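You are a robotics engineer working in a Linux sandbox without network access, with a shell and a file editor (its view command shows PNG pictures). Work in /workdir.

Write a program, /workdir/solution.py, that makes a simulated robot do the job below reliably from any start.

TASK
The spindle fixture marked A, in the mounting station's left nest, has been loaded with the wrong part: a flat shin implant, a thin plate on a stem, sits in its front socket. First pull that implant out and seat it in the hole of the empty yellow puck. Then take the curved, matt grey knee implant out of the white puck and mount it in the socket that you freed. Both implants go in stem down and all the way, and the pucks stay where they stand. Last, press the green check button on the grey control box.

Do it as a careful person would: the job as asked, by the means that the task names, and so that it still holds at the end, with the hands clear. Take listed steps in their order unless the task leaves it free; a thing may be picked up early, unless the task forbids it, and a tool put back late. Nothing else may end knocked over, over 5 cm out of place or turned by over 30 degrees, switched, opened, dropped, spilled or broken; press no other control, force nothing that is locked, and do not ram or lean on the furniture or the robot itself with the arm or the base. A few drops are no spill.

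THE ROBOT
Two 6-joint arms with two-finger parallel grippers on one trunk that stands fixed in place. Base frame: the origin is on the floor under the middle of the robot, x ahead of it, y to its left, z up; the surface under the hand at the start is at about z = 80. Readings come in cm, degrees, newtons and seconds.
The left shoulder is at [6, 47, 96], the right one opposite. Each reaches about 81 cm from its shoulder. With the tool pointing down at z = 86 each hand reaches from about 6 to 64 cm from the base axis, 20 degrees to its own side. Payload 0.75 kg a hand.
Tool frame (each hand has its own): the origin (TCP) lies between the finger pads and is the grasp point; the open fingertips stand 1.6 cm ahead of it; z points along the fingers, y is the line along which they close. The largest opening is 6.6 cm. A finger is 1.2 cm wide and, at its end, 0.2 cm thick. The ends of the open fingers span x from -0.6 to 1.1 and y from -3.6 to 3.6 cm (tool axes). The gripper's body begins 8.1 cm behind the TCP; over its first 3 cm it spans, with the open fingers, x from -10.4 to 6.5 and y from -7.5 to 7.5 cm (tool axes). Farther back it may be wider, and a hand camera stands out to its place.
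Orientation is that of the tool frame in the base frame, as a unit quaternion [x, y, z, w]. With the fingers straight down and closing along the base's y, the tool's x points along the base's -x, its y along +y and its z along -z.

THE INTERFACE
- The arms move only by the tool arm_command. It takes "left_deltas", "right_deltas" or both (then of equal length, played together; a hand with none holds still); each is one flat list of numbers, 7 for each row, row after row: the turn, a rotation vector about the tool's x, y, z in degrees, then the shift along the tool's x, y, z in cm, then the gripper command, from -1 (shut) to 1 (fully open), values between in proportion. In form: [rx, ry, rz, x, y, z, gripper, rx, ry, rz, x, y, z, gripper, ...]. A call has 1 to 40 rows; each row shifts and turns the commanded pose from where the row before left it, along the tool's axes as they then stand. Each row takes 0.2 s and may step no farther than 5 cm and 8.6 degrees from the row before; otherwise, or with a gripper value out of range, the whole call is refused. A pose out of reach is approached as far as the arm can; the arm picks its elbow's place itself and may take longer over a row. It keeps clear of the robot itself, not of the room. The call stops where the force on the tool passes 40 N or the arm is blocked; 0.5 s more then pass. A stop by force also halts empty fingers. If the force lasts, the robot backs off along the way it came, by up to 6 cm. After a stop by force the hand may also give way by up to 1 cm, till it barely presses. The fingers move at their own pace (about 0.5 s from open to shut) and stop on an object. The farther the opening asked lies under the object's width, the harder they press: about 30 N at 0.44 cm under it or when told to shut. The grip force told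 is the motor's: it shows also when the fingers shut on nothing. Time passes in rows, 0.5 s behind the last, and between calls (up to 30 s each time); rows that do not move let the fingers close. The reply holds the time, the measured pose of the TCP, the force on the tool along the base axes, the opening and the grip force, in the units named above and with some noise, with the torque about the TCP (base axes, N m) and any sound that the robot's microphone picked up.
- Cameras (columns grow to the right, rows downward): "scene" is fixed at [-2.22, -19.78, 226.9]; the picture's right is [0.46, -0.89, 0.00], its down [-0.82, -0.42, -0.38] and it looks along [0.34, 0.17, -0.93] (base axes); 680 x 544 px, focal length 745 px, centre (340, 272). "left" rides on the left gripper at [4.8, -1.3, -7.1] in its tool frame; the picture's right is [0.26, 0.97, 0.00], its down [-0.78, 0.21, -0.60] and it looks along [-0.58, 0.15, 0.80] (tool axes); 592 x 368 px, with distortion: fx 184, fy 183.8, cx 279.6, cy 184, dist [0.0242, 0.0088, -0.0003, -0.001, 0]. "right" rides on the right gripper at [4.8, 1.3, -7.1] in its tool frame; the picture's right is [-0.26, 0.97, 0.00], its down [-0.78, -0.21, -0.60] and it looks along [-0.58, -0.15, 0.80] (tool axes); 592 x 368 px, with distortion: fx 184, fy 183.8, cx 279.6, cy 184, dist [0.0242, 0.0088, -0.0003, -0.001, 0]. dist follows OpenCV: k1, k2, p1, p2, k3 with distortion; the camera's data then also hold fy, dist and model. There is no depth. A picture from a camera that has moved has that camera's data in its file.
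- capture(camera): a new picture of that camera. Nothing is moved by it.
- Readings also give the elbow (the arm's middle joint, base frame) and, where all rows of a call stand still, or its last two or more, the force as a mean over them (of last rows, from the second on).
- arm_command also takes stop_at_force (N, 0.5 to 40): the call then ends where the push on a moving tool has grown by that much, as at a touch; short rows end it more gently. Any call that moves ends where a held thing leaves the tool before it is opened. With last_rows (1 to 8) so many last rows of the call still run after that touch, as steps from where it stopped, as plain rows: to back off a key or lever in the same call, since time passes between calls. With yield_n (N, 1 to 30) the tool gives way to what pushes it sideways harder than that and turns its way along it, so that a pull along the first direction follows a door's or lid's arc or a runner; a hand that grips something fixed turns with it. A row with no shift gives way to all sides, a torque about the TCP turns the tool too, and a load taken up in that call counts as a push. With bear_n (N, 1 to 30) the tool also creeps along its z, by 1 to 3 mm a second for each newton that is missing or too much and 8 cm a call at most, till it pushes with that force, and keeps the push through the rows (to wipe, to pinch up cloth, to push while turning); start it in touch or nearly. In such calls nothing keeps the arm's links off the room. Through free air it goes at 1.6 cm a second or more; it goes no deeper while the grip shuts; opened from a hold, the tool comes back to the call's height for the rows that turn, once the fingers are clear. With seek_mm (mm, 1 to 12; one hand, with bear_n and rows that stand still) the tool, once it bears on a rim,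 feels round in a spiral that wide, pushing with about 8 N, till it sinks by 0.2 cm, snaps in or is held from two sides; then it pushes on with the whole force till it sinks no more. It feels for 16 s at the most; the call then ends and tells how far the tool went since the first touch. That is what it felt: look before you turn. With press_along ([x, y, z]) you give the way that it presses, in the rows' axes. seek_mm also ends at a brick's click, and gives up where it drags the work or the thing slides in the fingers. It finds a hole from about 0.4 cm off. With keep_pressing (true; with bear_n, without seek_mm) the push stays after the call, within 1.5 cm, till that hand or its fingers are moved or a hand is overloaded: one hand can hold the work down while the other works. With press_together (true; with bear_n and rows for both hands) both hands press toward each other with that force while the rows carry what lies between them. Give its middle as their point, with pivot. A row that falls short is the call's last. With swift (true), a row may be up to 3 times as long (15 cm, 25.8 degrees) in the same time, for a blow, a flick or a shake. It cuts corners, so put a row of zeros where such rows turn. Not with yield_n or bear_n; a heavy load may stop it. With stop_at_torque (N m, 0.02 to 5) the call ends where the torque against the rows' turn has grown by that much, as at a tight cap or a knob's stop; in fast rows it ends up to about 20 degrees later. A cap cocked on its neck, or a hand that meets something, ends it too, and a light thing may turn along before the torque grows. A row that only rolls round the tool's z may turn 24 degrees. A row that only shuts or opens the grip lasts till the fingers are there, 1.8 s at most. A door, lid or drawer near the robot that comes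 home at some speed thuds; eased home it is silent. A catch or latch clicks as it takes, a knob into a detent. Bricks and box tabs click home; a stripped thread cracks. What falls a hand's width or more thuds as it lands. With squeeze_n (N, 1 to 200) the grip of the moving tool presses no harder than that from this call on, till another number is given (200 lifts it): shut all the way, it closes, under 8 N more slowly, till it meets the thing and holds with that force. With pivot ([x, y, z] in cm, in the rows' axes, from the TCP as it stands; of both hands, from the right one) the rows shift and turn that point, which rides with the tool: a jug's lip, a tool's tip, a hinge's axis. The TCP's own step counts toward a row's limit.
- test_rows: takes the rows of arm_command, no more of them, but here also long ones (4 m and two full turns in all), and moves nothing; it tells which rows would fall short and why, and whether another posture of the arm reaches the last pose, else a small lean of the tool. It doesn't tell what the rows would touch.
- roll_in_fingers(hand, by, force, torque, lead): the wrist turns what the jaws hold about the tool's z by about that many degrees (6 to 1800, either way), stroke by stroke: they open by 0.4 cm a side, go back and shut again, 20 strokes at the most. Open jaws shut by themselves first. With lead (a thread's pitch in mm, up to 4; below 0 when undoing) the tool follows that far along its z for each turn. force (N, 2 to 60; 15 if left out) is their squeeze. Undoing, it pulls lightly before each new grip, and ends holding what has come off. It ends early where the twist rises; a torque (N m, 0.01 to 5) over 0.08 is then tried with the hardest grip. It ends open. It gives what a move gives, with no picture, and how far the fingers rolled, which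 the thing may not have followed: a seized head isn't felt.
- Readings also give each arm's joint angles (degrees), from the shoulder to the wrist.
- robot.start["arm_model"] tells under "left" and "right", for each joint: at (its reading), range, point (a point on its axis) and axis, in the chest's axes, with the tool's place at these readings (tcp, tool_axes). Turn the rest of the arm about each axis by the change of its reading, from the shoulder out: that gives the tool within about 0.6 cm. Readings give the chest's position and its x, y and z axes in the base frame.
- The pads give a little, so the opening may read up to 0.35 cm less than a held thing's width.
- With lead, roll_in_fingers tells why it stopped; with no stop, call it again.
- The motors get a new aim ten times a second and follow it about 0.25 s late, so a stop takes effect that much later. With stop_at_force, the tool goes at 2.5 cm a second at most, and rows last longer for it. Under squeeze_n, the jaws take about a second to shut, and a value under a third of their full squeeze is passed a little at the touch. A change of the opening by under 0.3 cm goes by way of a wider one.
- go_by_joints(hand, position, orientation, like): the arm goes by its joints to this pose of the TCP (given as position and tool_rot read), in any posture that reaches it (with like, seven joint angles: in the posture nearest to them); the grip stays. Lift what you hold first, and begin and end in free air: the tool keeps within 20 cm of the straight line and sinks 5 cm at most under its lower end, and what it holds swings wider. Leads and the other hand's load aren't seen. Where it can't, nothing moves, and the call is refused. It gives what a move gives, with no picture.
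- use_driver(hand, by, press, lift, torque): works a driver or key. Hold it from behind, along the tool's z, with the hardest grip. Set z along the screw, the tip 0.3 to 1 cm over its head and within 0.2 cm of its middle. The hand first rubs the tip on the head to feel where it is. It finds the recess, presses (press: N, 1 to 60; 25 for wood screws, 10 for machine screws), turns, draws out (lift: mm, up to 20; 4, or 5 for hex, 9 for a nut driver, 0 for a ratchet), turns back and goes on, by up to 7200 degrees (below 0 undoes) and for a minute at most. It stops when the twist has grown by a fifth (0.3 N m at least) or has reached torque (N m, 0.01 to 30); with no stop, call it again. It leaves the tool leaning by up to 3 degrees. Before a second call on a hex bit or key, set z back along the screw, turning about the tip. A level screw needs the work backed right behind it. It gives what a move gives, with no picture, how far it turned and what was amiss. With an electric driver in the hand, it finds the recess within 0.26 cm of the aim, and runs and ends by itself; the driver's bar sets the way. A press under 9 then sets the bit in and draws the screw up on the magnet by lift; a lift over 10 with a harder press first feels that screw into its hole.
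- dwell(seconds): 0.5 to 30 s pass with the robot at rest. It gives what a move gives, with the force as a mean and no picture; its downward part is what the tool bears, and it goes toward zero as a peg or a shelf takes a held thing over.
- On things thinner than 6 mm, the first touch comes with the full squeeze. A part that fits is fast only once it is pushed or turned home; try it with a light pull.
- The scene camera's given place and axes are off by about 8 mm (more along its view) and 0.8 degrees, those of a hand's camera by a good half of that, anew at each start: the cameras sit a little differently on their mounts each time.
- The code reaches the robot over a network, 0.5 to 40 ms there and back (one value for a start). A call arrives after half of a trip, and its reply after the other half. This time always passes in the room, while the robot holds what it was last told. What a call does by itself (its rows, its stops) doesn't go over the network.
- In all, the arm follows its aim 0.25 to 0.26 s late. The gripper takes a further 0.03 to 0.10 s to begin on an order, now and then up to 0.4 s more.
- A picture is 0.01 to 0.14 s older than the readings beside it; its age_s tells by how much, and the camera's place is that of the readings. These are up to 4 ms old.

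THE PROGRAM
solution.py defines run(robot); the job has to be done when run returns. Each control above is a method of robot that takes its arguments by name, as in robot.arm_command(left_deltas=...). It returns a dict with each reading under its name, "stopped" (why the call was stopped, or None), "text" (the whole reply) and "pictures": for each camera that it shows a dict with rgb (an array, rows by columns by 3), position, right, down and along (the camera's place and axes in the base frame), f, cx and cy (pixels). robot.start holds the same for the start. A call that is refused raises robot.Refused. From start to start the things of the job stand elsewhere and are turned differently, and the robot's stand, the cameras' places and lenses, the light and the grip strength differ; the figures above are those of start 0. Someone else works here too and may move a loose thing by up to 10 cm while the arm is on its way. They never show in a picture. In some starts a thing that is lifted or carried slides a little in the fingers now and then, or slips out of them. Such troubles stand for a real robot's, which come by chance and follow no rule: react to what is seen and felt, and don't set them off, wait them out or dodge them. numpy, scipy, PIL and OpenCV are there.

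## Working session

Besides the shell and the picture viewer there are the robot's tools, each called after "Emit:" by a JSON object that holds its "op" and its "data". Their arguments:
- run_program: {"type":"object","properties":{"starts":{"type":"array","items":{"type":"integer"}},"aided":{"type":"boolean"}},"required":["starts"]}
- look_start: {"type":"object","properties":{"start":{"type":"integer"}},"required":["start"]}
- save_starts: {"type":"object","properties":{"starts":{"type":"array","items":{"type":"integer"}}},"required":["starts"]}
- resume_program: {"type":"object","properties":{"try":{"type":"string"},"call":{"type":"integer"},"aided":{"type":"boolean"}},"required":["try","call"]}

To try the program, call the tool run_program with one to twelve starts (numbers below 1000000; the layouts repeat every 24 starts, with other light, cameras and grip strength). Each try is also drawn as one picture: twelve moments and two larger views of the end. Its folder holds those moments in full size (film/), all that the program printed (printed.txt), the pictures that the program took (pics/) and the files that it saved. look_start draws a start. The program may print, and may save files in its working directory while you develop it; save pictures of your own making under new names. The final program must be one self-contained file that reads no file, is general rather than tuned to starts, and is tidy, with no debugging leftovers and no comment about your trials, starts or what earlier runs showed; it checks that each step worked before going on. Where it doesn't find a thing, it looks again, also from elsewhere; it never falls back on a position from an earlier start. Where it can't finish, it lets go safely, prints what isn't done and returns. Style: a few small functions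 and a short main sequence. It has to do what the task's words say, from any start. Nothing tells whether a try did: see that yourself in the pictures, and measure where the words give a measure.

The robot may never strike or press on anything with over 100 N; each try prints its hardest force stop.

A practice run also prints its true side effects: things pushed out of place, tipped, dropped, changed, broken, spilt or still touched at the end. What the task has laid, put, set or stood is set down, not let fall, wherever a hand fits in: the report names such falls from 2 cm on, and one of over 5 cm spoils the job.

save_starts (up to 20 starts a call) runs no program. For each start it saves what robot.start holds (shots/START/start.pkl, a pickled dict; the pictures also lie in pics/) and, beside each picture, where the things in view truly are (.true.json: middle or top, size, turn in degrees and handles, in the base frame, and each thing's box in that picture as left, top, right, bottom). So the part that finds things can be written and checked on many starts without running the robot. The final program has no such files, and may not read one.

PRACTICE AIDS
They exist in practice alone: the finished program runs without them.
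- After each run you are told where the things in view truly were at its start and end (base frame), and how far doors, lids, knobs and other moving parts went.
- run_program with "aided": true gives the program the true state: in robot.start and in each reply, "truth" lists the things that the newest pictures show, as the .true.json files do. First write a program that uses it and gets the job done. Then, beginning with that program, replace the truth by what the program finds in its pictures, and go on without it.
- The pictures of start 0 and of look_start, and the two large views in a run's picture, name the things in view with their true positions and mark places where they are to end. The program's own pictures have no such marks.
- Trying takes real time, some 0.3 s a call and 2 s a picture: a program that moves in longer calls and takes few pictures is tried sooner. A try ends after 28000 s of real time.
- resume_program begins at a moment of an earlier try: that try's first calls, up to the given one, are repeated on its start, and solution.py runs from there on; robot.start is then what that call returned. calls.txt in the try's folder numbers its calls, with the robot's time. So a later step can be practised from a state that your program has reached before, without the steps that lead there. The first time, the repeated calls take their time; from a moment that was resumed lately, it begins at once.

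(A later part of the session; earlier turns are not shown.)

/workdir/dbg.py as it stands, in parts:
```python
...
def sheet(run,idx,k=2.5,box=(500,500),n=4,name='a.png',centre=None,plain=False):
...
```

```bash
cd /workdir && cat models.py arm.py dev.py task.py
```

```text
def finger(gap, side, sections, **look):
    """One finger from its cross-sections: (z, x from, x to, y from, y to), y counted from the jaw's face."""
    return Part([[x, side * (gap / 2 + y), z] for z, x0, x1, y0, y1 in sections for x in (x0, x1) for y in (y0, y1)], **look)


def fingertips(gap):
    tip, cut = (1.6, -0.12, 0.87, 0, 0.145), (-1.79, 1.81, 0.38, 2.29)
    return [part for side in (1, -1) for part in (finger(gap, side, [tip, (-3, -1.74, 1.76, 0.43, 2.24)], tone=-1),
                                                  finger(gap, side, [(-2.95, *cut), (-3.05, *cut)], weight=0))]


def whole_fingers(gap):
    return [finger(gap, side, sections) for side in (1, -1) for sections in (
        [(1.6, -0.12, 0.87, 0, 0.145), (-5.5, -2.6, 2.25, 0.6, 3.4)], [(-3.8, -2, 2, 0.4, 2.7), (-5, -2.4, 2.9, 0.5, 3.3), (-6.8, -2.4, 2.9, 0.5, 3.6)])]


def condyle(side):
    """One half of the knee implant's arch."""
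    corner, cut = np.array([10.5, 19, 25.6, 29.8, 32]), [0.04, 0.11, 0.21, 0.33, 0.53]
    a = np.radians(np.r_[-corner[::-1], np.linspace(0, 180, 19), 180 + corner])
    width = 1 - np.r_[cut[::-1], np.zeros(19), cut]
    profile = (-0.6, 2.56), (0.6, 2.67), (1.2, 2.8), (1.8, 2.84), (2.35, 2.84), (2.7, 2.8), (2.92, 2.67), (2.98, 2.46)
    return Part(np.vstack([np.c_[r * np.cos(a) - 0.03, side * y * width, 4.97 + r * np.sin(a)] for y, r in profile]))


def plate():
    rim = disc(1, 0)[:, :2]
    rim = np.sign(rim) * np.abs(rim) ** 0.88 * [2.33, 3.44]
    return Part(np.vstack([np.c_[rim, np.full(48, z)] for z in (4.7, 5.23)]))


def moved(parts, T, **look):
    return [Part(apply(T, p.points), **{'tone': p.tone, 'weight': p.weight, **look}) for p in parts]


# Holders have their origin in the middle of the hole's mouth, implants at the stem's tip; z is up, x leads away.
DEPTH = 2.6
SEATED = pose([0, 0, -DEPTH])
PUCK = [cylinder(4.6, -4.37, -2.7), Part(np.vstack([disc(4.58, -2.7), disc(4.45, -2.56)])),
        Part(np.vstack([disc(1.585, -2.56), disc(1.585, -0.07), disc(1.52, 0)]), weight=2)]
FIXTURE = [part for x, y in ((0, 0), (8.25, 4.76), (8.25, -4.76))
           for part in (cylinder(1.23, -2.53, -0.02, x, y, weight=2), cylinder(1.235, -7, -2.53, x, y))] + [
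    cylinder(1.38, -3.39, 11.95, 5.52), cylinder(7.5, -12, -5.6, 5.52, weight=0), cylinder(4.8, 24, 27, 5.52, weight=0),
    Part(np.vstack([disc(1.6, 11.95, 5.52), disc(4, 12.67, 5.52), disc(4, 22.93, 5.52)]), tone=-1),
    label(-1.32, 0.45, -4.52, -3.31, tone=1, weight=4), label(1.19, 0.82, 19.14, 21.18, tone=1, weight=3)]
MOUTH = [cylinder(1.0, -4, 0)]
KNEE = [condyle(1), condyle(-1), cylinder(0.58, 0, 5.6, weight=2)]
SHIN = [plate(), cylinder(0.585, 0.03, 3.6, weight=2),
        Part(np.vstack([disc(0.6, 3.3), disc(0.95, 4.7), [[0.6, 1.7, 4.7], [0.6, -1.7, 4.7]]]), weight=0)]


def heading(yaw, pitch, roll=0.0, position=(0, 0, 0)):
    """Tool pose that points along yaw and down by pitch; with no roll, its camera hangs underneath."""
    T = pose(position)
    T[:3, :3] = Rotation.from_euler('ZYX', [yaw, pitch, roll], degrees=True).as_matrix() @ [[0, 0, 1], [0, 1, 0], [-1, 0, 0]]
    return T


def difference(A, B):
    """Shift and turn from pose A to pose B, along the base axes."""
    return np.r_[B[:3, 3] - A[:3, 3], turn_of(B @ inv(A))]


class Unfinished(Exception):
    """A step cannot be done."""


WRIST = np.array([0.0, 0.0, -20.0])


class Hand:
    """One arm and its gripper. Poses are those of the fingers where the hand's camera sees them."""

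    def __init__(self, robot, side):
        self.robot, self.side, self.opening = robot, side, 1.0
        self.model, self.chest = robot.start['arm_model'][side], np.array(robot.start['chest position'])
        self.joints = [i for i, axis in enumerate(self.model['axis']) if any(axis)]
        self.limits = np.array(self.model['range'])[self.joints].T
        self.bend, self.mount, self.doubt = np.eye(4), np.eye(4), 5.0
        self.read(robot.start)
        self.aim = self.q.copy()
        # How far a joint's aim must lead it before friction lets it turn: backwards, forwards (degrees).
        self.lead = np.array([[-0.15, -2.0, -0.5, -0.2, -0.2, -0.1], [0.1, 0.0, 0.3, 0.2, 0.2, 0.1]])

    def read(self, reply):
        self.reply, self.gap = reply, reply[self.side + '_finger_gap']
        self.tool = pose(reply[self.side + '_position'], Rotation.from_quat(reply[self.side + '_tool_rot']).as_rotvec(degrees=True))
        self.q = self.inverse(self.tool, np.array(reply[self.side + '_joint angles'])[self.joints])[0]

    @property
    def pose(self):
        return self.tool @ self.bend

    def forward(self, q):
        """Tool pose at these joint angles, and its Jacobian."""
        T, axes, points = pose(self.chest), [], []
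        for angle, i in zip(q, self.joints):
            axis, point = np.array(self.model['axis'][i]), np.array(self.model['point'][i])
            axes.append(T[:3, :3] @ axis)
            points.append(apply(T, point))
            T = T @ pose(point, (angle - self.model['at'][i]) * unit(axis)) @ pose(-point)
        T = T @ pose(self.model['tcp'], Rotation.from_matrix(np.transpose(self.model['tool_axes'])).as_rotvec(degrees=True))
        return T, np.vstack([np.radians(np.cross(axes, T[:3, 3] - np.array(points))).T, np.transpose(axes)])

    def inverse(self, tool, q):
        """Joint angles near q for this tool pose, and whether they reach it."""
        for _ in range(25):
            T, J = self.forward(q)
            error = difference(T, tool)
            if np.abs(error).max() < 0.003:
                break
            step = np.linalg.solve(J.T @ J + 1e-4 * np.eye(6), J.T @ error)
            q = np.clip(q + step / max(1, np.abs(step).max() / 15), *self.limits)
        return q, np.abs(error).max() < 0.1

    def plan(self, goal, step, start=None):
        """Joint angles along the straight way to the goal; None if a part of it is out of reach."""
        q = self.q if start is None else start
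        begin = self.forward(q)[0]
        way = difference(begin, goal @ inv(self.bend))
        count = int(np.ceil(max(np.linalg.norm(way[:3]) / step, np.linalg.norm(way[3:]) / (2.2 * step), 1)))
        path = []
        for share in np.arange(1, count + 1) / count:
            T = pose(turn=share * way[3:]) @ begin
            T[:3, 3] = begin[:3, 3] + share * way[:3]
            q, reached = self.inverse(T, q)
            if not reached:
                return None
            path.append(q)
        return path

    def rows(self, aims):
        poses = [self.forward(q)[0] for q in [self.aim] + aims]
        steps = [inv(a) @ b for a, b in zip(poses, poses[1:])]
        return {self.side + '_deltas': [float(v) for T in steps for v in (*turn_of(T), *T[:3, 3], self.opening)]}

    def can_reach(self, *goals):
        path = []
        for goal in goals:
            leg = self.plan(goal, 3.5, path[-1] if path else None)
            if leg is None:
                return False
            path += leg
        return 'fall short' not in self.robot.test_rows(**self.rows(path[::-1][::1 + len(path) // 41][::-1]))['text']

    def send(self, aims, **options):
        for first in range(0, len(aims), 40):
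            self.read(self.robot.arm_command(**self.rows(aims[first:first + 40]), **options))
            self.aim = aims[first:first + 40][-1]
            if self.reply['stopped']:
                self.aim = self.q.copy()
                return False
        return True

    def follow(self, path, learn=True, **options):
        """Take each joint's slack up before it turns, so that the hand keeps to the path."""
        aims, q, before, lead = [], self.q, self.q, np.clip(self.aim - self.q, *self.lead)
        for following in path:
            turn = (following - q) * (np.abs(following - q) > [0.03, 0.03, 0.04, 0.1, 0.1, 0.1])
            wanted = np.where(turn == 0, lead, np.where(turn > 0, self.lead[1], self.lead[0]))
            if np.abs(wanted - lead).max() > 0.5:
                aims += [q + wanted] * (2 if abs(wanted[1] - lead[1]) > 1 else 1)
            aims.append(following + wanted)
            q, lead = following, wanted
        done = self.send(aims + aims[-1:], **options)
        if done and learn:
            self.learn(np.where((self.q - before) * np.sign(turn) > 0.2, turn, 0))
        return done

    def learn(self, turn):
        """A joint at rest lies within its slack, and one that has just turned lies at the end of it."""
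        trail = self.aim - self.q
        beyond = trail - np.clip(trail, *self.lead)
        self.lead += np.where([beyond < 0, beyond > 0], 1, 0.4) * beyond
        self.lead += np.where([turn < 0, turn > 0], 0.6, 0) * (trail - self.lead)

    def move(self, goal, step=2.0, **options):
        path = self.plan(goal, step)
        if path is None:
            raise Unfinished('a pose is out of reach')
        return self.follow(path, **options)

    def grip(self, gap, **options):
        self.opening = gap / 3.3 - 1
        self.send([self.aim] * 4, **options)

    def look(self):
        """A picture from the hand. The station's straight edges in it tell how the hand is truly turned."""
        view = View(self.robot.capture(camera=self.side)['pictures'][self.side])
        camera = self.mount @ inv(self.tool) @ view.camera
        view.camera = self.pose @ camera
        view.cover(whole_fingers(self.gap), self.pose)
        turn = view.levelling_turn(self.doubt) @ self.pose[:3, :3]
        self.bend, self.doubt = self.bend @ pose(WRIST, turn) @ pose(-WRIST), 3.0
        view.camera = self.pose @ camera
        return view

    def find_fingers(self):
        view = View(self.robot.capture(camera=self.side)['pictures'][self.side])
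        T, share = search(view, fingertips(self.gap), [self.tool], [0.55, 0.55, 0.55, 0.1, 0.1, 0.1], 8000)
        self.mount = pose(-(inv(self.tool) @ T)[:3, 3])
        return share

import pickle, sys
np.set_printoptions(suppress=True, linewidth=220, precision=2)
LOG=[]; OUT=open('dev.txt','w')
def say(*a): print(*a,file=OUT,flush=True)
class Spy:
    def __init__(s,robot): s.r=robot; s.start=robot.start; s.Refused=robot.Refused; s.n=0; s.last=robot.start
    def __getattr__(s,name):
        f=getattr(s.r,name)
        def g(**kw):
            r=f(**kw); s.n+=1
            if name=='capture': LOG.append(dict(n=s.n,cam=kw['camera'],pic=r['pictures'][kw['camera']],last={k:v for k,v in s.last.items() if k not in('pictures','text','truth')},truth=r.get('truth')))
            elif name!='test_rows':
                s.last=r
                extra=[l for l in r['text'].split('\n') if not l.startswith(('t:','left_','right_','chest','right joints','left joints','truth','stops so far'))]
                if extra or r['stopped']: say('   !!',s.n,name,r['stopped'],extra)
            return r
        return g
def dump(): pickle.dump(LOG,open('log.pkl','wb'))
def state(h,tag='',goal=None):
    r=h.reply
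    say(tag,'#',h.robot.n,'t',r['t'],h.pose[:3,3].round(1),'' if goal is None else difference(goal,h.pose),'F',np.round(r[h.side+'_force']).astype(int),'gap',h.gap,'q',h.q.round().astype(int))

_look=Hand.look
def _spylook(self):
    v=_look(self); LOG[-1].update(camera=v.camera.copy(),hand=self.pose.copy(),gap=self.gap,fits=[]); return v
Hand.look=_spylook
def note(view,parts,T,share,name=''):
    say('  fit',len(LOG)-1,name,T[:3,3],turn_of(T).round(1),round(share,2))
    LOG[-1].setdefault('fits',[]).append(([(p.points,p.tone,p.weight) for p in parts],T.copy(),share,np.packbits(view.free)))


YELLOW, GREEN = [[1, 0, -1], [0, 1, -1]], [[-1, 1, 0], [0, 1, -1]]
NEAR, FAR = [0.35, 0.35, 0.35, 0.15, 0.15, 0.2], [1.3, 1.3, 1.3, 0.15, 0.15, 0.3]


def grid(x0, x1, y0, y1, z, step):
    x, y = np.meshgrid(np.arange(x0, x1, step), np.arange(y0, y1, step))
    return np.dstack([x, y, np.full(x.shape, z)])


def scene_view(robot):
    view = View(robot.capture(camera='scene')['pictures']['scene'])
    eye = view.camera[:3, 3]
    view.camera = pose(eye, view.levelling_turn(1.0)) @ pose(-eye) @ view.camera
    return view


class Implant:
    def __init__(self, name, parts, grasp, width, gap):
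        self.name, self.parts, self.grasp, self.width, self.gap = name, parts, grasp, width, gap
        self.held = None


class Holder:
    def __init__(self, name, parts, area, tint=None, load=None):
        self.name, self.shape, self.area, self.tint, self.load = name, parts, area, tint, load
        self.pose = None

    @property
    def parts(self):
        return self.shape + (moved(self.load.parts, SEATED) if self.load else [])

    def spot(self, view):
        if self.tint:
            self.pose = pose([0, 0, 2.1]) @ coloured_spot(view, self.tint, grid(*self.area, 0.25) - [0, 0, 2.1], 4.6)[0]
        else:
            self.pose, share = search(view, self.parts, [pose(p) for p in grid(*self.area, 12).reshape(-1, 3)], [3, 3, 0.3, 0.1, 0.1, 0.3], 3000)
        say('spot',self.name,self.pose[:3,3])

    def track(self, view, spread=NEAR):
        T, share = search(view, self.parts, [self.pose], spread, 1500 if spread is NEAR else 8000)
        note(view,self.parts,T,share,self.name)
        self.pose = T
        return share


def see_held(hand, view, implant):
    T, share = refine(view, implant.parts, hand.pose @ implant.held, [0.15, 0.15, 0.15, 2, 2, 2])
    note(view,implant.parts,T,share,implant.name); say('    slip',difference(hand.pose @ implant.held,T))
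    return T


def take(hand, implant, holder, vantage):
    hand.move(holder.pose @ vantage, 3)
    holder.track(hand.look(), FAR[:5] + [3 if holder.shape is PUCK else 0.3])
    hand.grip(implant.gap)
    for back, within in ((5, 1.0), (2.5, 0.2), (0, 0.25)):
        for _ in range(4):
            hand.move(holder.pose @ SEATED @ implant.grasp @ pose([0, 0, -back]), 1.5)
            holder.track(hand.look())
            goal = holder.pose @ SEATED @ implant.grasp @ pose([0, 0, -back])
            state(hand,f'approach {back}',goal)
            if np.linalg.norm(difference(hand.pose, goal)[:3]) < within:
                break
    hand.grip(0)
    view = hand.look()
    holder.track(view)
    state(hand,'gripped',holder.pose @ SEATED @ implant.grasp)
    implant.held = inv(hand.pose) @ holder.pose @ SEATED
    implant.held = inv(hand.pose) @ see_held(hand, view.copy().cover(MOUTH, holder.pose), implant)
    holder.load = None
    start = hand.pose
    for up in (1.5, 4.5):
        hand.move(pose([0, 0, up]) @ start, 0.6)
        see_held(hand, hand.look().cover(MOUTH, holder.pose), implant)
        state(hand,'lift',pose([0, 0, up]) @ start)


def observe(hand, implant, holder, spread=NEAR):
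    view = hand.look()
    holder.track(view.copy().cover(implant.parts, hand.pose @ implant.held), spread)
    return see_held(hand, view.cover(MOUTH, holder.pose), implant)


def put(hand, implant, holder, yaw, depth):
    def go(height, step=1.0, **options):
        hand.move(holder.pose @ pose([0, 0, height], [0, 0, yaw]) @ inv(tip) @ hand.pose, step, **options)
    tip = hand.pose @ implant.held
    go(5, 2)
    tip = observe(hand, implant, holder, FAR)
    for height, within in ((2.2, 0.4), (1.0, 0.15), (-0.6, 9), (-1.6, 9), (-depth, 9)):
        for _ in range(5):
            go(height, 0.5, learn=height > 0)
            tip = observe(hand, implant, holder)
            off = difference(holder.pose @ pose([0, 0, height], [0, 0, yaw]), tip)
            state(hand,f'put {height} off {off}')
            if np.linalg.norm(off[:2]) < within:
                break
    hand.grip(implant.gap + 1.4 if implant.gap < 5 else 6.6)
    back = -6 * unit(hand.pose[:3, 2] * [1, 1, 0])
    hand.move(pose(back) @ hand.pose, 1)
    view = hand.look()
    holder.track(view.copy().cover(implant.parts, tip), [.6,.6,.6,.15,.15,.2])
    T, share = search(view.cover(MOUTH, holder.pose), implant.parts, [holder.pose @ pose([0, 0, -DEPTH], [0, 0, yaw])], [0.15, 0.15, 0.4, 1, 1, 3])
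    note(view,implant.parts,T,share,implant.name); say('SEATED?',difference(holder.pose,T))
    holder.load = implant


def run(robot):
    robot = Spy(robot)
    try:
        right, left = Hand(robot, 'right'), Hand(robot, 'left')
        shin = Implant('shin', SHIN, pose([-1.1, 0, 4.95]) @ heading(0, 4, -90) @ pose([0, 0, -1.6]), 0.5, 2.6)
        knee = Implant('knee', KNEE, pose([0, 0, 4.97]) @ heading(0, 20) @ pose([-1.4, 0, -3.0]), 6.0, 6.6)
        fixture = Holder('fixture', FIXTURE, (60, 80, -40, 5, 105.6), load=shin)
        yellow = Holder('yellow', PUCK, (28, 70, -65, 10, 84.6), YELLOW)
        white = Holder('white', PUCK, (36, 62, -40, 15, 84.6), load=knee)
        view = scene_view(robot)
        for holder in (fixture, yellow, white):
            holder.spot(view)
        say('fingers',right.find_fingers(),right.mount[:3,3]); right.look()
        right.move(fixture.pose @ heading(0, 30, 0, [-18, -3, 8]), 3)
        take(right, shin, fixture, heading(0, 0, -90, [-10, 0, 4]))
        right.move(pose([-10, 0, 1]) @ right.pose)
        for yaw in sorted(range(-70, 20, 10), key=lambda yaw: abs(yaw + 32)):
            goal = yellow.pose @ pose([0, 0, -DEPTH], [0, 0, yaw]) @ inv(shin.held)
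            body = apply(goal, [[x, 0, z] for x in (-10.4, -5, 0, 6.5) for z in (-8, -13, -19)])
            clear = np.linalg.norm(body - white.pose[:3, 3], axis=1).min()
            ok = clear > 7.5 and right.can_reach(pose([0, 0, 13]) @ goal, goal, goal @ pose([0, 0, -6]))
            say('yaw',yaw,clear,ok)
            if ok:
                break
        right.move(pose([0, 0, 13]) @ goal)
        put(right, shin, yellow, yaw, 2.2)
        right.move(pose([0, 0, 15]) @ right.pose)
        right.grip(6.6)
        take(right, knee, white, heading(0, 45, 0, [-6, 0, 13]))
        right.move(pose([0, 0, 12]) @ right.pose)
        right.move(fixture.pose @ pose([-10, 0, 3]) @ inv(knee.held))
        put(right, knee, fixture, 0, 2.7)
        right.move(pose([-10, 0, 3]) @ right.pose)
        say('left fingers',left.find_fingers(),left.mount[:3,3]); left.look()
        B = coloured_spot(scene_view(robot), GREEN, grid(40, 80, 0, 70, 87.4, 0.25), 1.3)[0]
        left.grip(0)
        for yaw,p,d in ((0,60,12),(0,60,7),(0,60,5),(25,50,6),(-20,75,6),(0,40,7)):
            left.move(B @ heading(yaw, p) @ pose([0, 0, -d])); left.look()
    finally:
        dump()
```

```bash
cd /workdir && cat util.py dbg.py ba.py; ls; ls runs; ls runs/012_start1
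```

```text
import pickle, json, numpy as np, cv2
from PIL import Image
def load(s): return pickle.load(open(f'/workdir/shots/{s}/start.pkl','rb'))
def truth(s):
    th={}
    for c in ['scene','right','left']:
        for t in json.load(open(f'/workdir/shots/{s}/pics/000_{c}.true.json'))['things']:
            th[t['name']]=t
    return th
def proj(p,P):
    d=np.asarray(P,float)-p['position']
    x,y,z=d@p['right'],d@p['down'],d@p['along']
    return np.stack([p['cx']+p['f']*x/z,p['cy']+p['f']*y/z],-1)
def crop(img,c,r,k):
    M=np.array([[k,0,k*(r-c[0])],[0,k,k*(r-c[1])]],float)
    return cv2.warpAffine(img,M,(int(2*r*k),int(2*r*k)),flags=cv2.INTER_CUBIC)
def grid(ims,n):
    while len(ims)%n: ims=ims+[np.zeros_like(ims[0])]
    return np.vstack([np.hstack(ims[i:i+n]) for i in range(0,len(ims),n)])
def save(im,name): Image.fromarray(np.ascontiguousarray(im).astype(np.uint8)).save('/workdir/mine/'+name)
def projd(p,P):
    d=np.asarray(P,float)-p['position']
    x,y,z=d@p['right'],d@p['down'],d@p['along']
    x=x/z;y=y/z
    if 'dist' in p:
        k1,k2,p1,p2,k3=p['dist']; r2=x*x+y*y; g=1+k1*r2+k2*r2*r2+k3*r2**3
        x,y=x*g+2*p1*x*y+p2*(r2+2*x*x), y*g+p1*(r2+2*y*y)+2*p2*x*y
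    return np.stack([p['cx']+p['f']*x,p['cy']+p.get('fy',p['f'])*y],-1)
def upright(p,C,w=6,h=6,k=50,ticks=True):
    """vertical plane through C facing the camera"""
    C=np.array(C,float); d=C-p['position']; d[2]=0; d/=np.linalg.norm(d)
    r=np.cross(d,[0,0,1])
    u,v=np.meshgrid(np.arange(-w*k,w*k)/k,-np.arange(-h*k,h*k)/k)
    P=C+u[...,None]*r+v[...,None]*np.array([0,0,1.])
    m=projd(p,P).astype(np.float32)
    im=cv2.remap(p['rgb'],m[...,0],m[...,1],cv2.INTER_CUBIC)
    if ticks:
        for i in range(-int(w),int(w)+1):
            for j in range(-int(h),int(h)+1):
                cv2.circle(im,(int((w+i)*k),int((h+j)*k)),2 if (i or j) else 4,(255,0,0),-1)
    return im
from util import *
from vis import *
np.set_printoptions(suppress=True, linewidth=220, precision=2)
def tool_of(l,side='right'):
    T=np.eye(4); T[:3,:3]=Rotation.from_quat(l[side+'_tool_rot']).as_matrix(); T[:3,3]=l[side+'_position']; return T
def overlay(view,items,k=3,box=None,flip=True,gamma=0.8):
    im=cv2.resize((255*(view.rgb/255)**gamma).astype(np.uint8),None,fx=k,fy=k,interpolation=cv2.INTER_CUBIC)
    allp=[]
    for parts,T in items:
        edge,uv,normal,off,tr=matches(view,parts,T,2)
        for p,o,t in zip(uv,off,tr):
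            q=((p+0.5)*k-0.5); allp.append(q)
            cv2.circle(im,(int(round(q[0])),int(round(q[1]))),1,(0,255,0) if t*np.exp(-.5*(o/.7)**2)>.5 else (255,0,0),-1)
    if box is not None:
        allp=np.array(allp); c=(allp.min(0)+allp.max(0))/2 if len(allp) else np.array(im.shape[1::-1])/2
        im=cv2.getRectSubPix(im,box,(float(round(c[0])),float(round(c[1]))))
    return im[::-1,::-1] if flip else im
exec(open('/workdir/models.py').read())
def levelled(l,side='right',pivot=0.0,off=(0,0,0)):
    v=View(l['pic']); tool=tool_of(l['last'],side); v.cover(whole_fingers(l['last'][side+'_finger_gap']),tool@pose(off),6)
    turn=v.levelling_turn(5); c=apply(tool,[0,0,-pivot])
    B=pose(c,turn)@pose(-c); v.camera=B@v.camera; v.tool=B@tool; v.turn=turn
    return v
def relog(l):
    v=View(l['pic']); v.camera=l['camera']; v.cover(whole_fingers(l['gap']),l['hand']); return v
def upright_im(l,im):
    d=l['camera'][:3,:3].T@[0,0,-1.]; k=int(round(np.degrees(np.arctan2(d[0],d[1]))/90))
    return np.ascontiguousarray(np.rot90(im,-k))
def sheet(run,idx,k=2.5,box=(500,500),n=4,name='a.png',centre=None,plain=False):
    L=pickle.load(open(f'/workdir/runs/{run}/log.pkl','rb')); ims=[]
    for i in idx:
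        l=L[i]; v=View(l['pic']); v.camera=l.get('camera',v.camera); fits=[] if plain else l.get('fits',[])
        im=overlay(v,[],k,None,flip=False)
        for parts,T,sh,free in fits:
            v.free=np.unpackbits(free).reshape(v.free.shape)
            edge,uv,normal,off,tr=matches(v,[Part(*p) for p in parts],T,2)
            for p,o,t in zip(uv,off,tr):
                q=((p+0.5)*k-0.5); cv2.circle(im,(int(round(q[0])),int(round(q[1]))),1,(0,255,0) if t*np.exp(-.5*(o/.7)**2)>.5 else (255,0,0),-1)
        if box:
            c=v.project(apply(l['hand'],centre or [0,0,3]))*k
            im=cv2.getRectSubPix(im,box,(float(round(c[0])),float(round(c[1]))))
        if 'camera' in l: im=upright_im(l,im)
        cv2.putText(im,f'{i} '+' '.join(f'{f[2]:.2f}' for f in fits),(5,20),0,0.6,(255,255,0),2); ims.append(im)
    H,W=(max(i.shape[k] for i in ims) for k in (0,1))
    save(grid([np.pad(i,((0,H-i.shape[0]),(0,W-i.shape[1]),(0,0))) for i in ims],n),name)
from dbg import *
from scipy.spatial import cKDTree
def ba(build,g,views,Ts,free,spread,reaches=(5,4,3,2,2,2),gsig=0.5,verbose=True,groups=None,anchor=False):
    groups=list(range(len(views))) if groups is None else groups; m=max(groups)+1; tot=np.zeros(6*m)
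    g=dict(g); Ts=list(Ts); n=len(free)
    for reach in reaches:
        cache={}
        blocks=[]
        for v,T in zip(views,Ts):
            ex=getattr(v,'extra',{}); key=str(ex)
            if key not in cache: cache[key]=build({**g,**ex}),[build({**g,**ex,k:g[k]+0.02}) for k in free]
            parts,pert=cache[key]
            eye=apply(inv(T),v.camera[:3,3])
            middle=np.mean([p.points.mean(0) for p in parts],0); sp=2*np.linalg.norm(eye-middle)/v.data['f']
            Jg=[];Jp=[];off=[];w=[]
            for k,p in enumerate(parts):
                if not p.weight: continue
                e=p.outline(eye,sp)
                for o in parts:
                    if o is not p: e=e[~o.hides(e[:,:3],eye)]
                if len(e)==0: continue
                uv=v.project(apply(T,e[:,:3]))
                al,out=(v.project(apply(T,e[:,:3]+0.01*e[:,q:q+3]))-uv for q in (3,6))
                nr=unit(al[:,::-1]*[1,-1]); nr*=np.where(np.sum(nr*out,1)<0,-1,1)[:,None]
                f=v.is_free(uv); e,uv,nr=e[f],uv[f],nr[f]
                if len(e)==0: continue
                o,h=v.steps(uv,nr,e[:,9],reach)
                J=np.zeros((len(e),n))
                for j,pp in enumerate(pert):
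                    if np.allclose(pp[k].points,p.points): continue
                    idx=cKDTree(p.points).query(e[:,:3],k=1)[1]
                    e2=pp[k].outline(eye,sp/6)
                    i2=cKDTree(np.c_[e2[:,:3],0.15*e2[:,6:9]]).query(np.c_[e[:,:3],0.15*e[:,6:9]])[1]
                    d=e2[i2,:3]-e[:,:3]; d-=np.sum(d*e2[i2,3:6],1)[:,None]*e2[i2,3:6]
                    J[:,j]=np.clip(np.sum((v.project(apply(T,e[:,:3]+d))-uv)*nr,1)/0.02,-40,40)
                Jg.append(J); off.append(o); w.append(np.clip((h-1)/4,0,1)*e[:,10])
                Jp.append(np.transpose([np.sum((v.project(apply(T@pose(d[:3],d[3:]),e[:,:3]))-uv)*nr,1)/0.01 for d in np.eye(6)*0.01]))
            blocks.append((np.vstack(Jg),np.vstack(Jp),np.concatenate(off),np.concatenate(w)))
        x=np.zeros(n+6*m)
        for scale in (reach,reach/2,reach/2,reach/4,reach/4):
            H=np.diag(np.r_[[1/gsig**2]*n,np.tile(4/np.square(spread),m)]); b=np.zeros(n+6*m); sh=[]
            if anchor: b[n:]=-np.diag(H)[n:]*tot
            for i,(Jg,Jp,o,w) in enumerate(blocks):
                id=np.r_[np.arange(n),n+6*groups[i]+np.arange(6)]; J=np.c_[Jg,Jp]; r=o-J@x[id]
                ww=w/(1+(r/scale)**2)**2
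                H[np.ix_(id,id)]+=J.T@(ww[:,None]*J); b[id]+=J.T@(ww*o)
                sh.append(np.sum(w*np.exp(-.5*(r/.7)**2))/np.sum(w))
            x=np.linalg.solve(H,b)
        for j,k in enumerate(free): g[k]+=x[j]
        tot+=x[n:]; Ts=[T@pose(x[n+6*i:n+6*i+3],x[n+6*i+3:n+6*i+6]) for i,T in zip(groups,Ts)]
    if verbose: print({k:round(float(g[k]),3) for k in free},np.round(sh,2))
    return g,Ts
an1.py
arm.py
ba.py
dbg.py
dev.py
devlib.py
exp.py
geo0.py
geo1.py
geo2.py
geo3.py
geo4.py
geo5.py
geo6.py
geo7.py
mine
models.py
pics
runs
shots
solution.py
start0
t1.py
t2.py
t3.py
task.py
util.py
vis.py
002_start1
004_start0
005_start0
006_start0
006_start1
007_start0
008_start1
009_start1
010_start0
011_start0
012_start1
calls.txt
dev.txt
film
film.png
log.pkl
pics
printed.txt
solution.py
```

```bash
cd /workdir && cat runs/012_start1/dev.txt | cut -c1-200; python -c "
from dbg import *
sheet('012_start1',range(44,50),k=2,box=(640,560),n=3,plain=True,centre=[0,0,5])"
```

```text
spot fixture [ 68.78 -19.26 106.3 ]
spot yellow [ 40.   -28.75  84.6 ]
spot white [ 43.65 -11.42  84.7 ]
fingers 0.8200750464843963 [ 0.37 -0.42 -0.95]
  fit 3 fixture [ 70.41 -19.14 105.6 ] [ 0.1  0.  -0.1] 0.74
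  fit 4 fixture [ 70.47 -19.   105.56] [ 0.  -0.1  0.3] 0.74
approach 5 # 9 t 16.0 [ 62.8 -18.9 107.9] [ 0.02  0.15 -0.44  0.04  0.31 -0.06] F [-15  -9  -2] gap 2.6 q [  37   26   86 -110   42   28]
  fit 5 fixture [ 70.4  -19.19 105.57] [-0.1  0.2  0.2] 0.74
approach 2.5 # 11 t 17.7 [ 65.3 -19.  108.3] [ 0.12  0.21  0.04  0.23 -0.05 -0.3 ] F [-18 -10  -2] gap 2.6 q [  35   29   79 -108   40   24]
  fit 6 fixture [ 70.46 -19.03 105.47] [-0.2  0.1  0.4] 0.74
approach 2.5 # 13 t 19.4 [ 65.4 -19.1 107.5] [ 0.08 -0.07 -0.65 -0.65  0.67  0.34] F [15 13 -2] gap 2.6 q [  35   29   80 -110   39   25]
  fit 7 fixture [ 70.41 -19.17 105.63] [0.1 0.  0.2] 0.73
approach 2.5 # 15 t 20.9 [ 65.3 -19.3 107.8] [ 0.12 -0.06 -0.47 -0.15  0.12  0.02] F [ 3  2 -6] gap 2.6 q [  35   29   80 -110   39   26]
  fit 8 fixture [ 70.46 -18.95 105.47] [-0.2  0.1  0.4] 0.74
approach 2.5 # 17 t 22.3 [ 65.3 -19.1 108.1] [ 0.07 -0.12 -0.05 -0.03  0.22  0.22] F [ 0 -1 -8] gap 2.6 q [  35   29   80 -109   39   25]
  fit 9 fixture [ 70.42 -19.07 105.56] [-0.2  0.2  0.5] 0.74
approach 0 # 19 t 24.3 [ 67.8 -19.3 108.3] [ 0.08 -0.19  0.29  0.31 -0.32 -0.1 ] F [-16  -9  -1] gap 2.6 q [  33   33   73 -107   37   22]
  fit 10 fixture [ 70.47 -19.15 105.64] [-0.2 -0.1  0.3] 0.73
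approach 0 # 21 t 25.9 [ 67.8 -19.3 108. ] [ 0.02 -0.13 -0.08 -0.05  0.01  0.08] F [ 1 -1  4] gap 2.6 q [  33   33   73 -107   37   22]
  fit 11 fixture [ 70.4  -19.26 105.8 ] [-0.  -0.   0.4] 0.7
gripped # 23 t 28.0 [ 67.8 -19.4 108.2] [ 0.09 -0.07 -0.1  -0.02 -0.45 -0.22] F [-1 -3  4] gap 0.54 q [  33   33   73 -108   37   22]
  fit 11 shin [ 70.38 -19.25 103.16] [-0.1  1.7  0.5] 0.8
    slip [-0.02  0.01 -0.04 -0.06  1.67  0.12]
  fit 12 shin [ 70.31 -19.17 103.32] [-0.8  3.5  0.7] 0.82
    slip [-0.04  0.01  0.02 -0.01  0.45  0.2 ]
lift # 25 t 30.1 [ 67.9 -19.2 108.4] [ 0.09  0.13 -1.3  -0.68  1.41 -0.03] F [  6   1 -13] gap 0.54 q [  33   33   72 -103   36   17]
  fit 13 shin [ 70.18 -18.43 108.69] [0.2 2.  1.2] 0.77
    slip [-0.01  0.1   0.   -0.09  1.06 -0.17]
lift # 27 t 32.5 [ 67.5 -18.7 113.7] [-0.25  0.66  0.99  0.35 -0.68  0.79] F [ -3   0 -10] gap 0.55 q [ 34  31  67 -97  36   9]
yaw -30 8.646554540159576 True
  fit 14 yellow [ 41.37 -28.61  84.84] [-0.  -0.2  0.1] 0.82
  fit 14 shin [ 39.55 -29.53  88.95] [  0.5   2.6 -32.5] 0.61
    slip [-0.02  0.06  0.    0.48  1.14 -0.3 ]
  fit 15 yellow [ 41.41 -28.56  84.86] [ 0.2 -0.3  0.3] 0.8
  fit 15 shin [ 41.3  -28.73  87.04] [ -0.4  -0.2 -29.4] 0.61
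    slip [-0.01  0.04 -0.    0.35  0.82 -0.  ]
put 2.2 off [-0.1  -0.16 -0.02 -0.56  0.22  0.25] # 34 t 42.7 [ 38.8 -27.4  91.9]  F [-5 -9  6] gap 0.55 q [ 62  30 124 -88  92  62]
  fit 16 yellow [ 41.35 -28.6   84.7 ] [ 0.1 -0.5 -0. ] 0.81
  fit 16 shin [ 41.47 -28.52  85.64] [  0.5  -0.1 -29.9] 0.7
    slip [-0.05  0.04 -0.01  0.46  0.99 -0.06]
put 1.0 off [ 0.13  0.08 -0.06  0.34  0.25  0.15] # 36 t 44.4 [ 39.  -27.3  90.5]  F [-4 -8  4] gap 0.55 q [ 62  33 123 -88  92  64]
  fit 17 yellow [ 41.32 -28.6   84.65] [ 0.1 -0.2 -0.5] 0.81
  fit 17 shin [ 41.49 -28.55  85.65] [  0.5  -0.1 -30. ] 0.7
    slip [-0.05  0.06 -0.02  0.39  1.06  0.  ]
put 1.0 off [ 0.17  0.06  0.    0.35 -0.07  0.47] # 38 t 45.7 [ 39.  -27.3  90.5]  F [2 3 3] gap 0.55 q [ 62  33 123 -88  93  65]
  fit 18 yellow [ 41.38 -28.57  84.75] [-0.1 -0.2 -0.3] 0.84
  fit 18 shin [ 41.43 -28.69  85.72] [  0.1  -0.6 -30.3] 0.69
    slip [-0.03  0.05 -0.    0.37  1.17  0.06]
put 1.0 off [ 0.05 -0.12 -0.04  0.09 -0.34 -0.  ] # 40 t 47.3 [ 38.9 -27.4  90.6]  F [ -3 -10   5] gap 0.55 q [ 62  33 123 -87  93  65]
  fit 19 yellow [ 41.29 -28.67  84.6 ] [-0.1 -0.4 -0.7] 0.78
  fit 19 shin [ 41.33 -28.83  84.66] [  0.   -1.4 -31.1] 0.67
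    slip [ 0.01  0.03  0.    0.09  0.73 -0.05]
put -0.6 off [ 0.04 -0.16  0.66 -0.24 -0.98 -0.34] # 42 t 49.2 [ 38.8 -27.5  89.5]  F [ -4 -10  12] gap 0.55 q [ 62  35 122 -87  94  66]
  fit 20 yellow [ 41.22 -28.57  84.7 ] [ 0.  -0.2 -0.9] 0.84
  fit 20 shin [ 41.33 -28.65  83.23] [  0.1   0.3 -30.5] 0.68
    slip [-0.02 -0.01 -0.01  0.26  1.47  0.07]
put -1.6 off [ 0.1  -0.08  0.14  0.15  0.47  0.36] # 44 t 51.1 [ 38.9 -27.3  88.1]  F [-3 -7  7] gap 0.55 q [ 62  37 121 -87  93  68]
  fit 21 yellow [ 41.07 -28.57  84.75] [ 0.3 -0.  -1. ] 0.85
  fit 21 shin [ 41.27 -28.67  82.68] [  0.2  -0.6 -31.2] 0.62
    slip [-0.   -0.03  0.01  0.08  1.19 -0.04]
put -2.2 off [ 0.2  -0.12  0.13 -0.26 -0.52 -0.26] # 46 t 52.7 [ 38.7 -27.3  87.5]  F [ -2 -10   6] gap 0.55 q [ 62  39 121 -87  93  69]
  fit 22 yellow [ 41.17 -28.58  84.74] [-0.   0.  -0.9] 0.88
  fit 22 shin [ 41.09 -28.16  82.82] [ -1.4  -1.9 -31. ] 0.71
SEATED? [ -0.08   0.42  -1.92  -1.37  -1.84 -30.11]
  fit 23 white [ 44.86 -11.19  84.4 ] [ 0.1  0.  -1.4] 0.81
  fit 24 white [ 44.86 -11.08  84.45] [ 0.1  0.2 -1.4] 0.82
approach 5 # 56 t 72.0 [ 37.6 -11.2  90. ] [-0.27 -0.3  -0.94 -0.69  2.37 -0.12] F [2 2 5] gap 6.59 q [ 70  27 112 -88  64 132]
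  fit 25 white [ 44.91 -11.09  84.46] [ 0.1  0.  -1.4] 0.85
approach 5 # 58 t 73.7 [ 37.8 -10.8  91.1] [-0.1   0.14  0.19  0.18 -0.27 -0.09] F [ 0 -3 -7] gap 6.59 q [ 70  27 111 -90  66 134]
  fit 26 white [ 44.9  -11.12  84.54] [ 0.   0.3 -1.4] 0.77
approach 2.5 # 60 t 75.6 [ 40.6 -11.1  89.8] [ 0.4  -0.13 -0.36  0.38 -0.26 -0.44] F [-5 -8  3] gap 6.59 q [ 66  30 109 -93  63 135]
  fit 27 white [ 44.87 -11.04  84.45] [ 0.1  0.4 -1.2] 0.8
approach 2.5 # 62 t 77.4 [ 40.3 -11.   89.9] [ 0.05 -0.05 -0.1   0.07  0.04 -0.07] F [ 6 13 -9] gap 6.59 q [ 67  29 110 -92  63 134]
  fit 28 white [ 44.89 -11.09  84.44] [-0.   0.1 -1.5] 0.8
approach 0 # 64 t 79.3 [ 42.6 -11.   89.2] [ 0.08  0.    0.04 -0.22  0.58  0.2 ] F [ -8 -11   5] gap 6.59 q [ 64  31 107 -94  61 133]
  fit 29 white [ 44.85 -11.04  84.37] [-0.2  0.3 -1.3] 0.73
gripped # 66 t 81.5 [ 42.7 -10.9  89.1] [ 0.2   0.09  0.02 -0.24  0.44  0.48] F [-4 -8  4] gap 5.98 q [ 64  31 107 -95  61 133]
  fit 29 knee [ 44.83 -10.96  81.79] [-0.4  0.7 -0.9] 0.76
    slip [-0.01  0.08  0.01 -0.14  0.45  0.4 ]
  fit 30 knee [ 44.65 -11.22  82.83] [-1.3  1.3 -1. ] 0.75
    slip [-0.03  0.03 -0.02  0.03  0.23  0.01]
lift # 68 t 83.7 [ 42.6 -11.   90.2] [-0.12 -0.16 -0.43 -0.94  0.34 -0.09] F [  3   7 -12] gap 5.98 q [ 64  30 107 -93  61 130]
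  fit 31 knee [ 44.62 -11.01  85.92] [-0.6  1.1 -0.5] 0.74
    slip [-0.01  0.02 -0.02 -0.03  0.34  0.63]
lift # 70 t 85.8 [ 42.5 -10.9  93.3] [-0.19 -0.03 -0.35 -0.23  0.07 -0.24] F [ -1  -2 -12] gap 5.98 q [ 64  26 106 -90  61 126]
   !! 73 arm_command stopped in row 8 (right hand): the force on the tool passed its limit at 40 N (the readings are from after the stop); the commanded pose is now the measured one ['stopped in row 8
  fit 32 fixture [ 70.52 -18.96 105.44] [ 0.1 -0.1 -0.2] 0.7
  fit 32 knee [ 70.91 -18.98 111.  ] [-0.3  0.9  0.5] 0.53
    slip [ 0.14 -0.08 -0.16 -0.19  2.94  0.32]
  fit 33 fixture [ 70.44 -19.05 105.28] [ 0.1 -0.2 -0.5] 0.67
  fit 33 knee [ 70.4  -18.44 108.04] [-0.7 -1.4  0.2] 0.52
    slip [ 0.1  -0.08 -0.14 -1.14  2.02  0.06]
put 2.2 off [-0.04  0.62  0.56 -0.83 -1.17  0.68] # 76 t 97.9 [ 67.7 -18.4 115.3]  F [28 18  4] gap 5.98 q [ 34  33  51 -56  42  58]
  fit 34 fixture [ 70.41 -19.06 105.37] [ 0.   0.  -0.5] 0.69
  fit 34 knee [ 70.47 -18.81 107.82] [ 1.  -0.6 -0.7] 0.54
    slip [ 0.08 -0.04  0.08 -0.52  2.12 -0.01]
put 2.2 off [ 0.06  0.26  0.25  1.01 -0.67 -0.24] # 78 t 99.7 [ 67.8 -18.9 114.9]  F [25 19  1] gap 5.98 q [ 33  33  51 -55  42  59]
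  fit 35 fixture [ 70.4  -19.04 105.3 ] [ 0.1 -0.1 -0.3] 0.7
  fit 35 knee [ 70.35 -19.24 106.73] [ 0.6 -1.7 -0.5] 0.55
    slip [-0.05  0.01  0.15 -0.31  0.92 -0.07]
put 1.0 off [-0.04 -0.2   0.44  0.53 -1.63 -0.26] # 80 t 102.0 [ 67.9 -19.3 113.8]  F [24 17  2] gap 5.98 q [ 33  32  55 -58  41  61]
  fit 36 fixture [ 70.38 -19.02 105.39] [-0.1  0.1  0. ] 0.69
  fit 36 knee [ 70.29 -19.25 106.8 ] [-0.6  0.1  0.3] 0.51
    slip [-0.02 -0.03  0.13 -1.04  1.48  0.33]
put 1.0 off [-0.09 -0.23  0.41 -0.5  -0.01  0.27] # 82 t 104.3 [ 67.9 -19.3 113.9]  F [-24 -16 -11] gap 5.98 q [ 33  33  53 -54  42  57]
  fit 37 fixture [ 70.4  -19.02 105.26] [ 0.1 -0.  -0.1] 0.71
  fit 37 knee [ 70.44 -19.14 105.92] [0.7 1.1 0.3] 0.52
    slip [ 0.07 -0.02 -0.22 -0.07  2.09  0.53]
put 1.0 off [ 0.04 -0.12 -0.34  0.65  1.12  0.39] # 84 t 106.0 [ 68.  -19.2 113.4]  F [-22 -17 -11] gap 5.98 q [ 33  33  53 -54  42  58]
  fit 38 fixture [ 70.38 -19.03 105.34] [ 0.   0.1 -0.1] 0.72
  fit 38 knee [ 70.37 -18.82 104.54] [ 0.8  0.3 -0.1] 0.55
    slip [ 0.1  -0.01 -0.21  0.26  2.26  0.34]
put -0.6 off [-0.01  0.21 -0.2   0.77  0.17  0.01] # 86 t 108.5 [ 67.8 -18.9 112. ]  F [24 16  2] gap 5.98 q [ 33  33  57 -60  40  64]
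  fit 39 fixture [ 70.43 -19.05 105.33] [ 0.  -0.  -0.1] 0.72
  fit 39 knee [ 70.38 -18.67 103.75] [ 0.6  0.6 -0.1] 0.51
    slip [ 0.14 -0.02 -0.18  0.19  2.99  0.13]
put -1.6 off [-0.05  0.38  0.02  0.59  0.68  0.02] # 88 t 110.6 [ 67.8 -18.7 111.1]  F [22 18  1] gap 5.98 q [ 34  33  59 -63  39  67]
  fit 40 fixture [ 70.39 -19.04 105.31] [ 0.   0.1 -0.1] 0.7
  fit 40 knee [ 70.23 -18.64 102.87] [ 0.7 -0.9  0.4] 0.47
    slip [ 0.11 -0.01 -0.19  0.34  2.23  0.27]
put -2.7 off [-0.16  0.4   0.26  0.68 -0.95  0.51] # 90 t 112.8 [ 67.5 -18.7 110.2]  F [21 17  1] gap 5.98 q [ 34  32  62 -67  37  72]
   !! 91 arm_command None ['heard: thud']
  fit 41 fixture [ 70.39 -19.08 105.42] [-0.1 -0.  -0.1] 0.77
  fit 41 knee [ 70.67 -19.33 103.08] [1.5 1.8 4.1] 0.27
SEATED? [ 0.28 -0.25 -2.35  1.56  1.78  4.22]
left fingers 0.7259635245937153 [-0.44 -0.04  0.59]Traceback (most recent call last):
  File "<string>", line 3, in <module>
    sheet('012_start1',range(44,50),k=2,box=(640,560),n=3,plain=True,centre=[0,0,5])
    ~~~~~^^^^^^^^^^^^^^^^^^^^^^^^^^^^^^^^^^^^^^^^^^^^^^^^^^^^^^^^^^^^^^^^^^^^^^^^^^^
  File "/workdir/dbg.py", line 40, in sheet
    c=v.project(apply(l['hand'],centre or [0,0,3]))*k
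                      ~^^^^^^^^
KeyError: 'hand'
```

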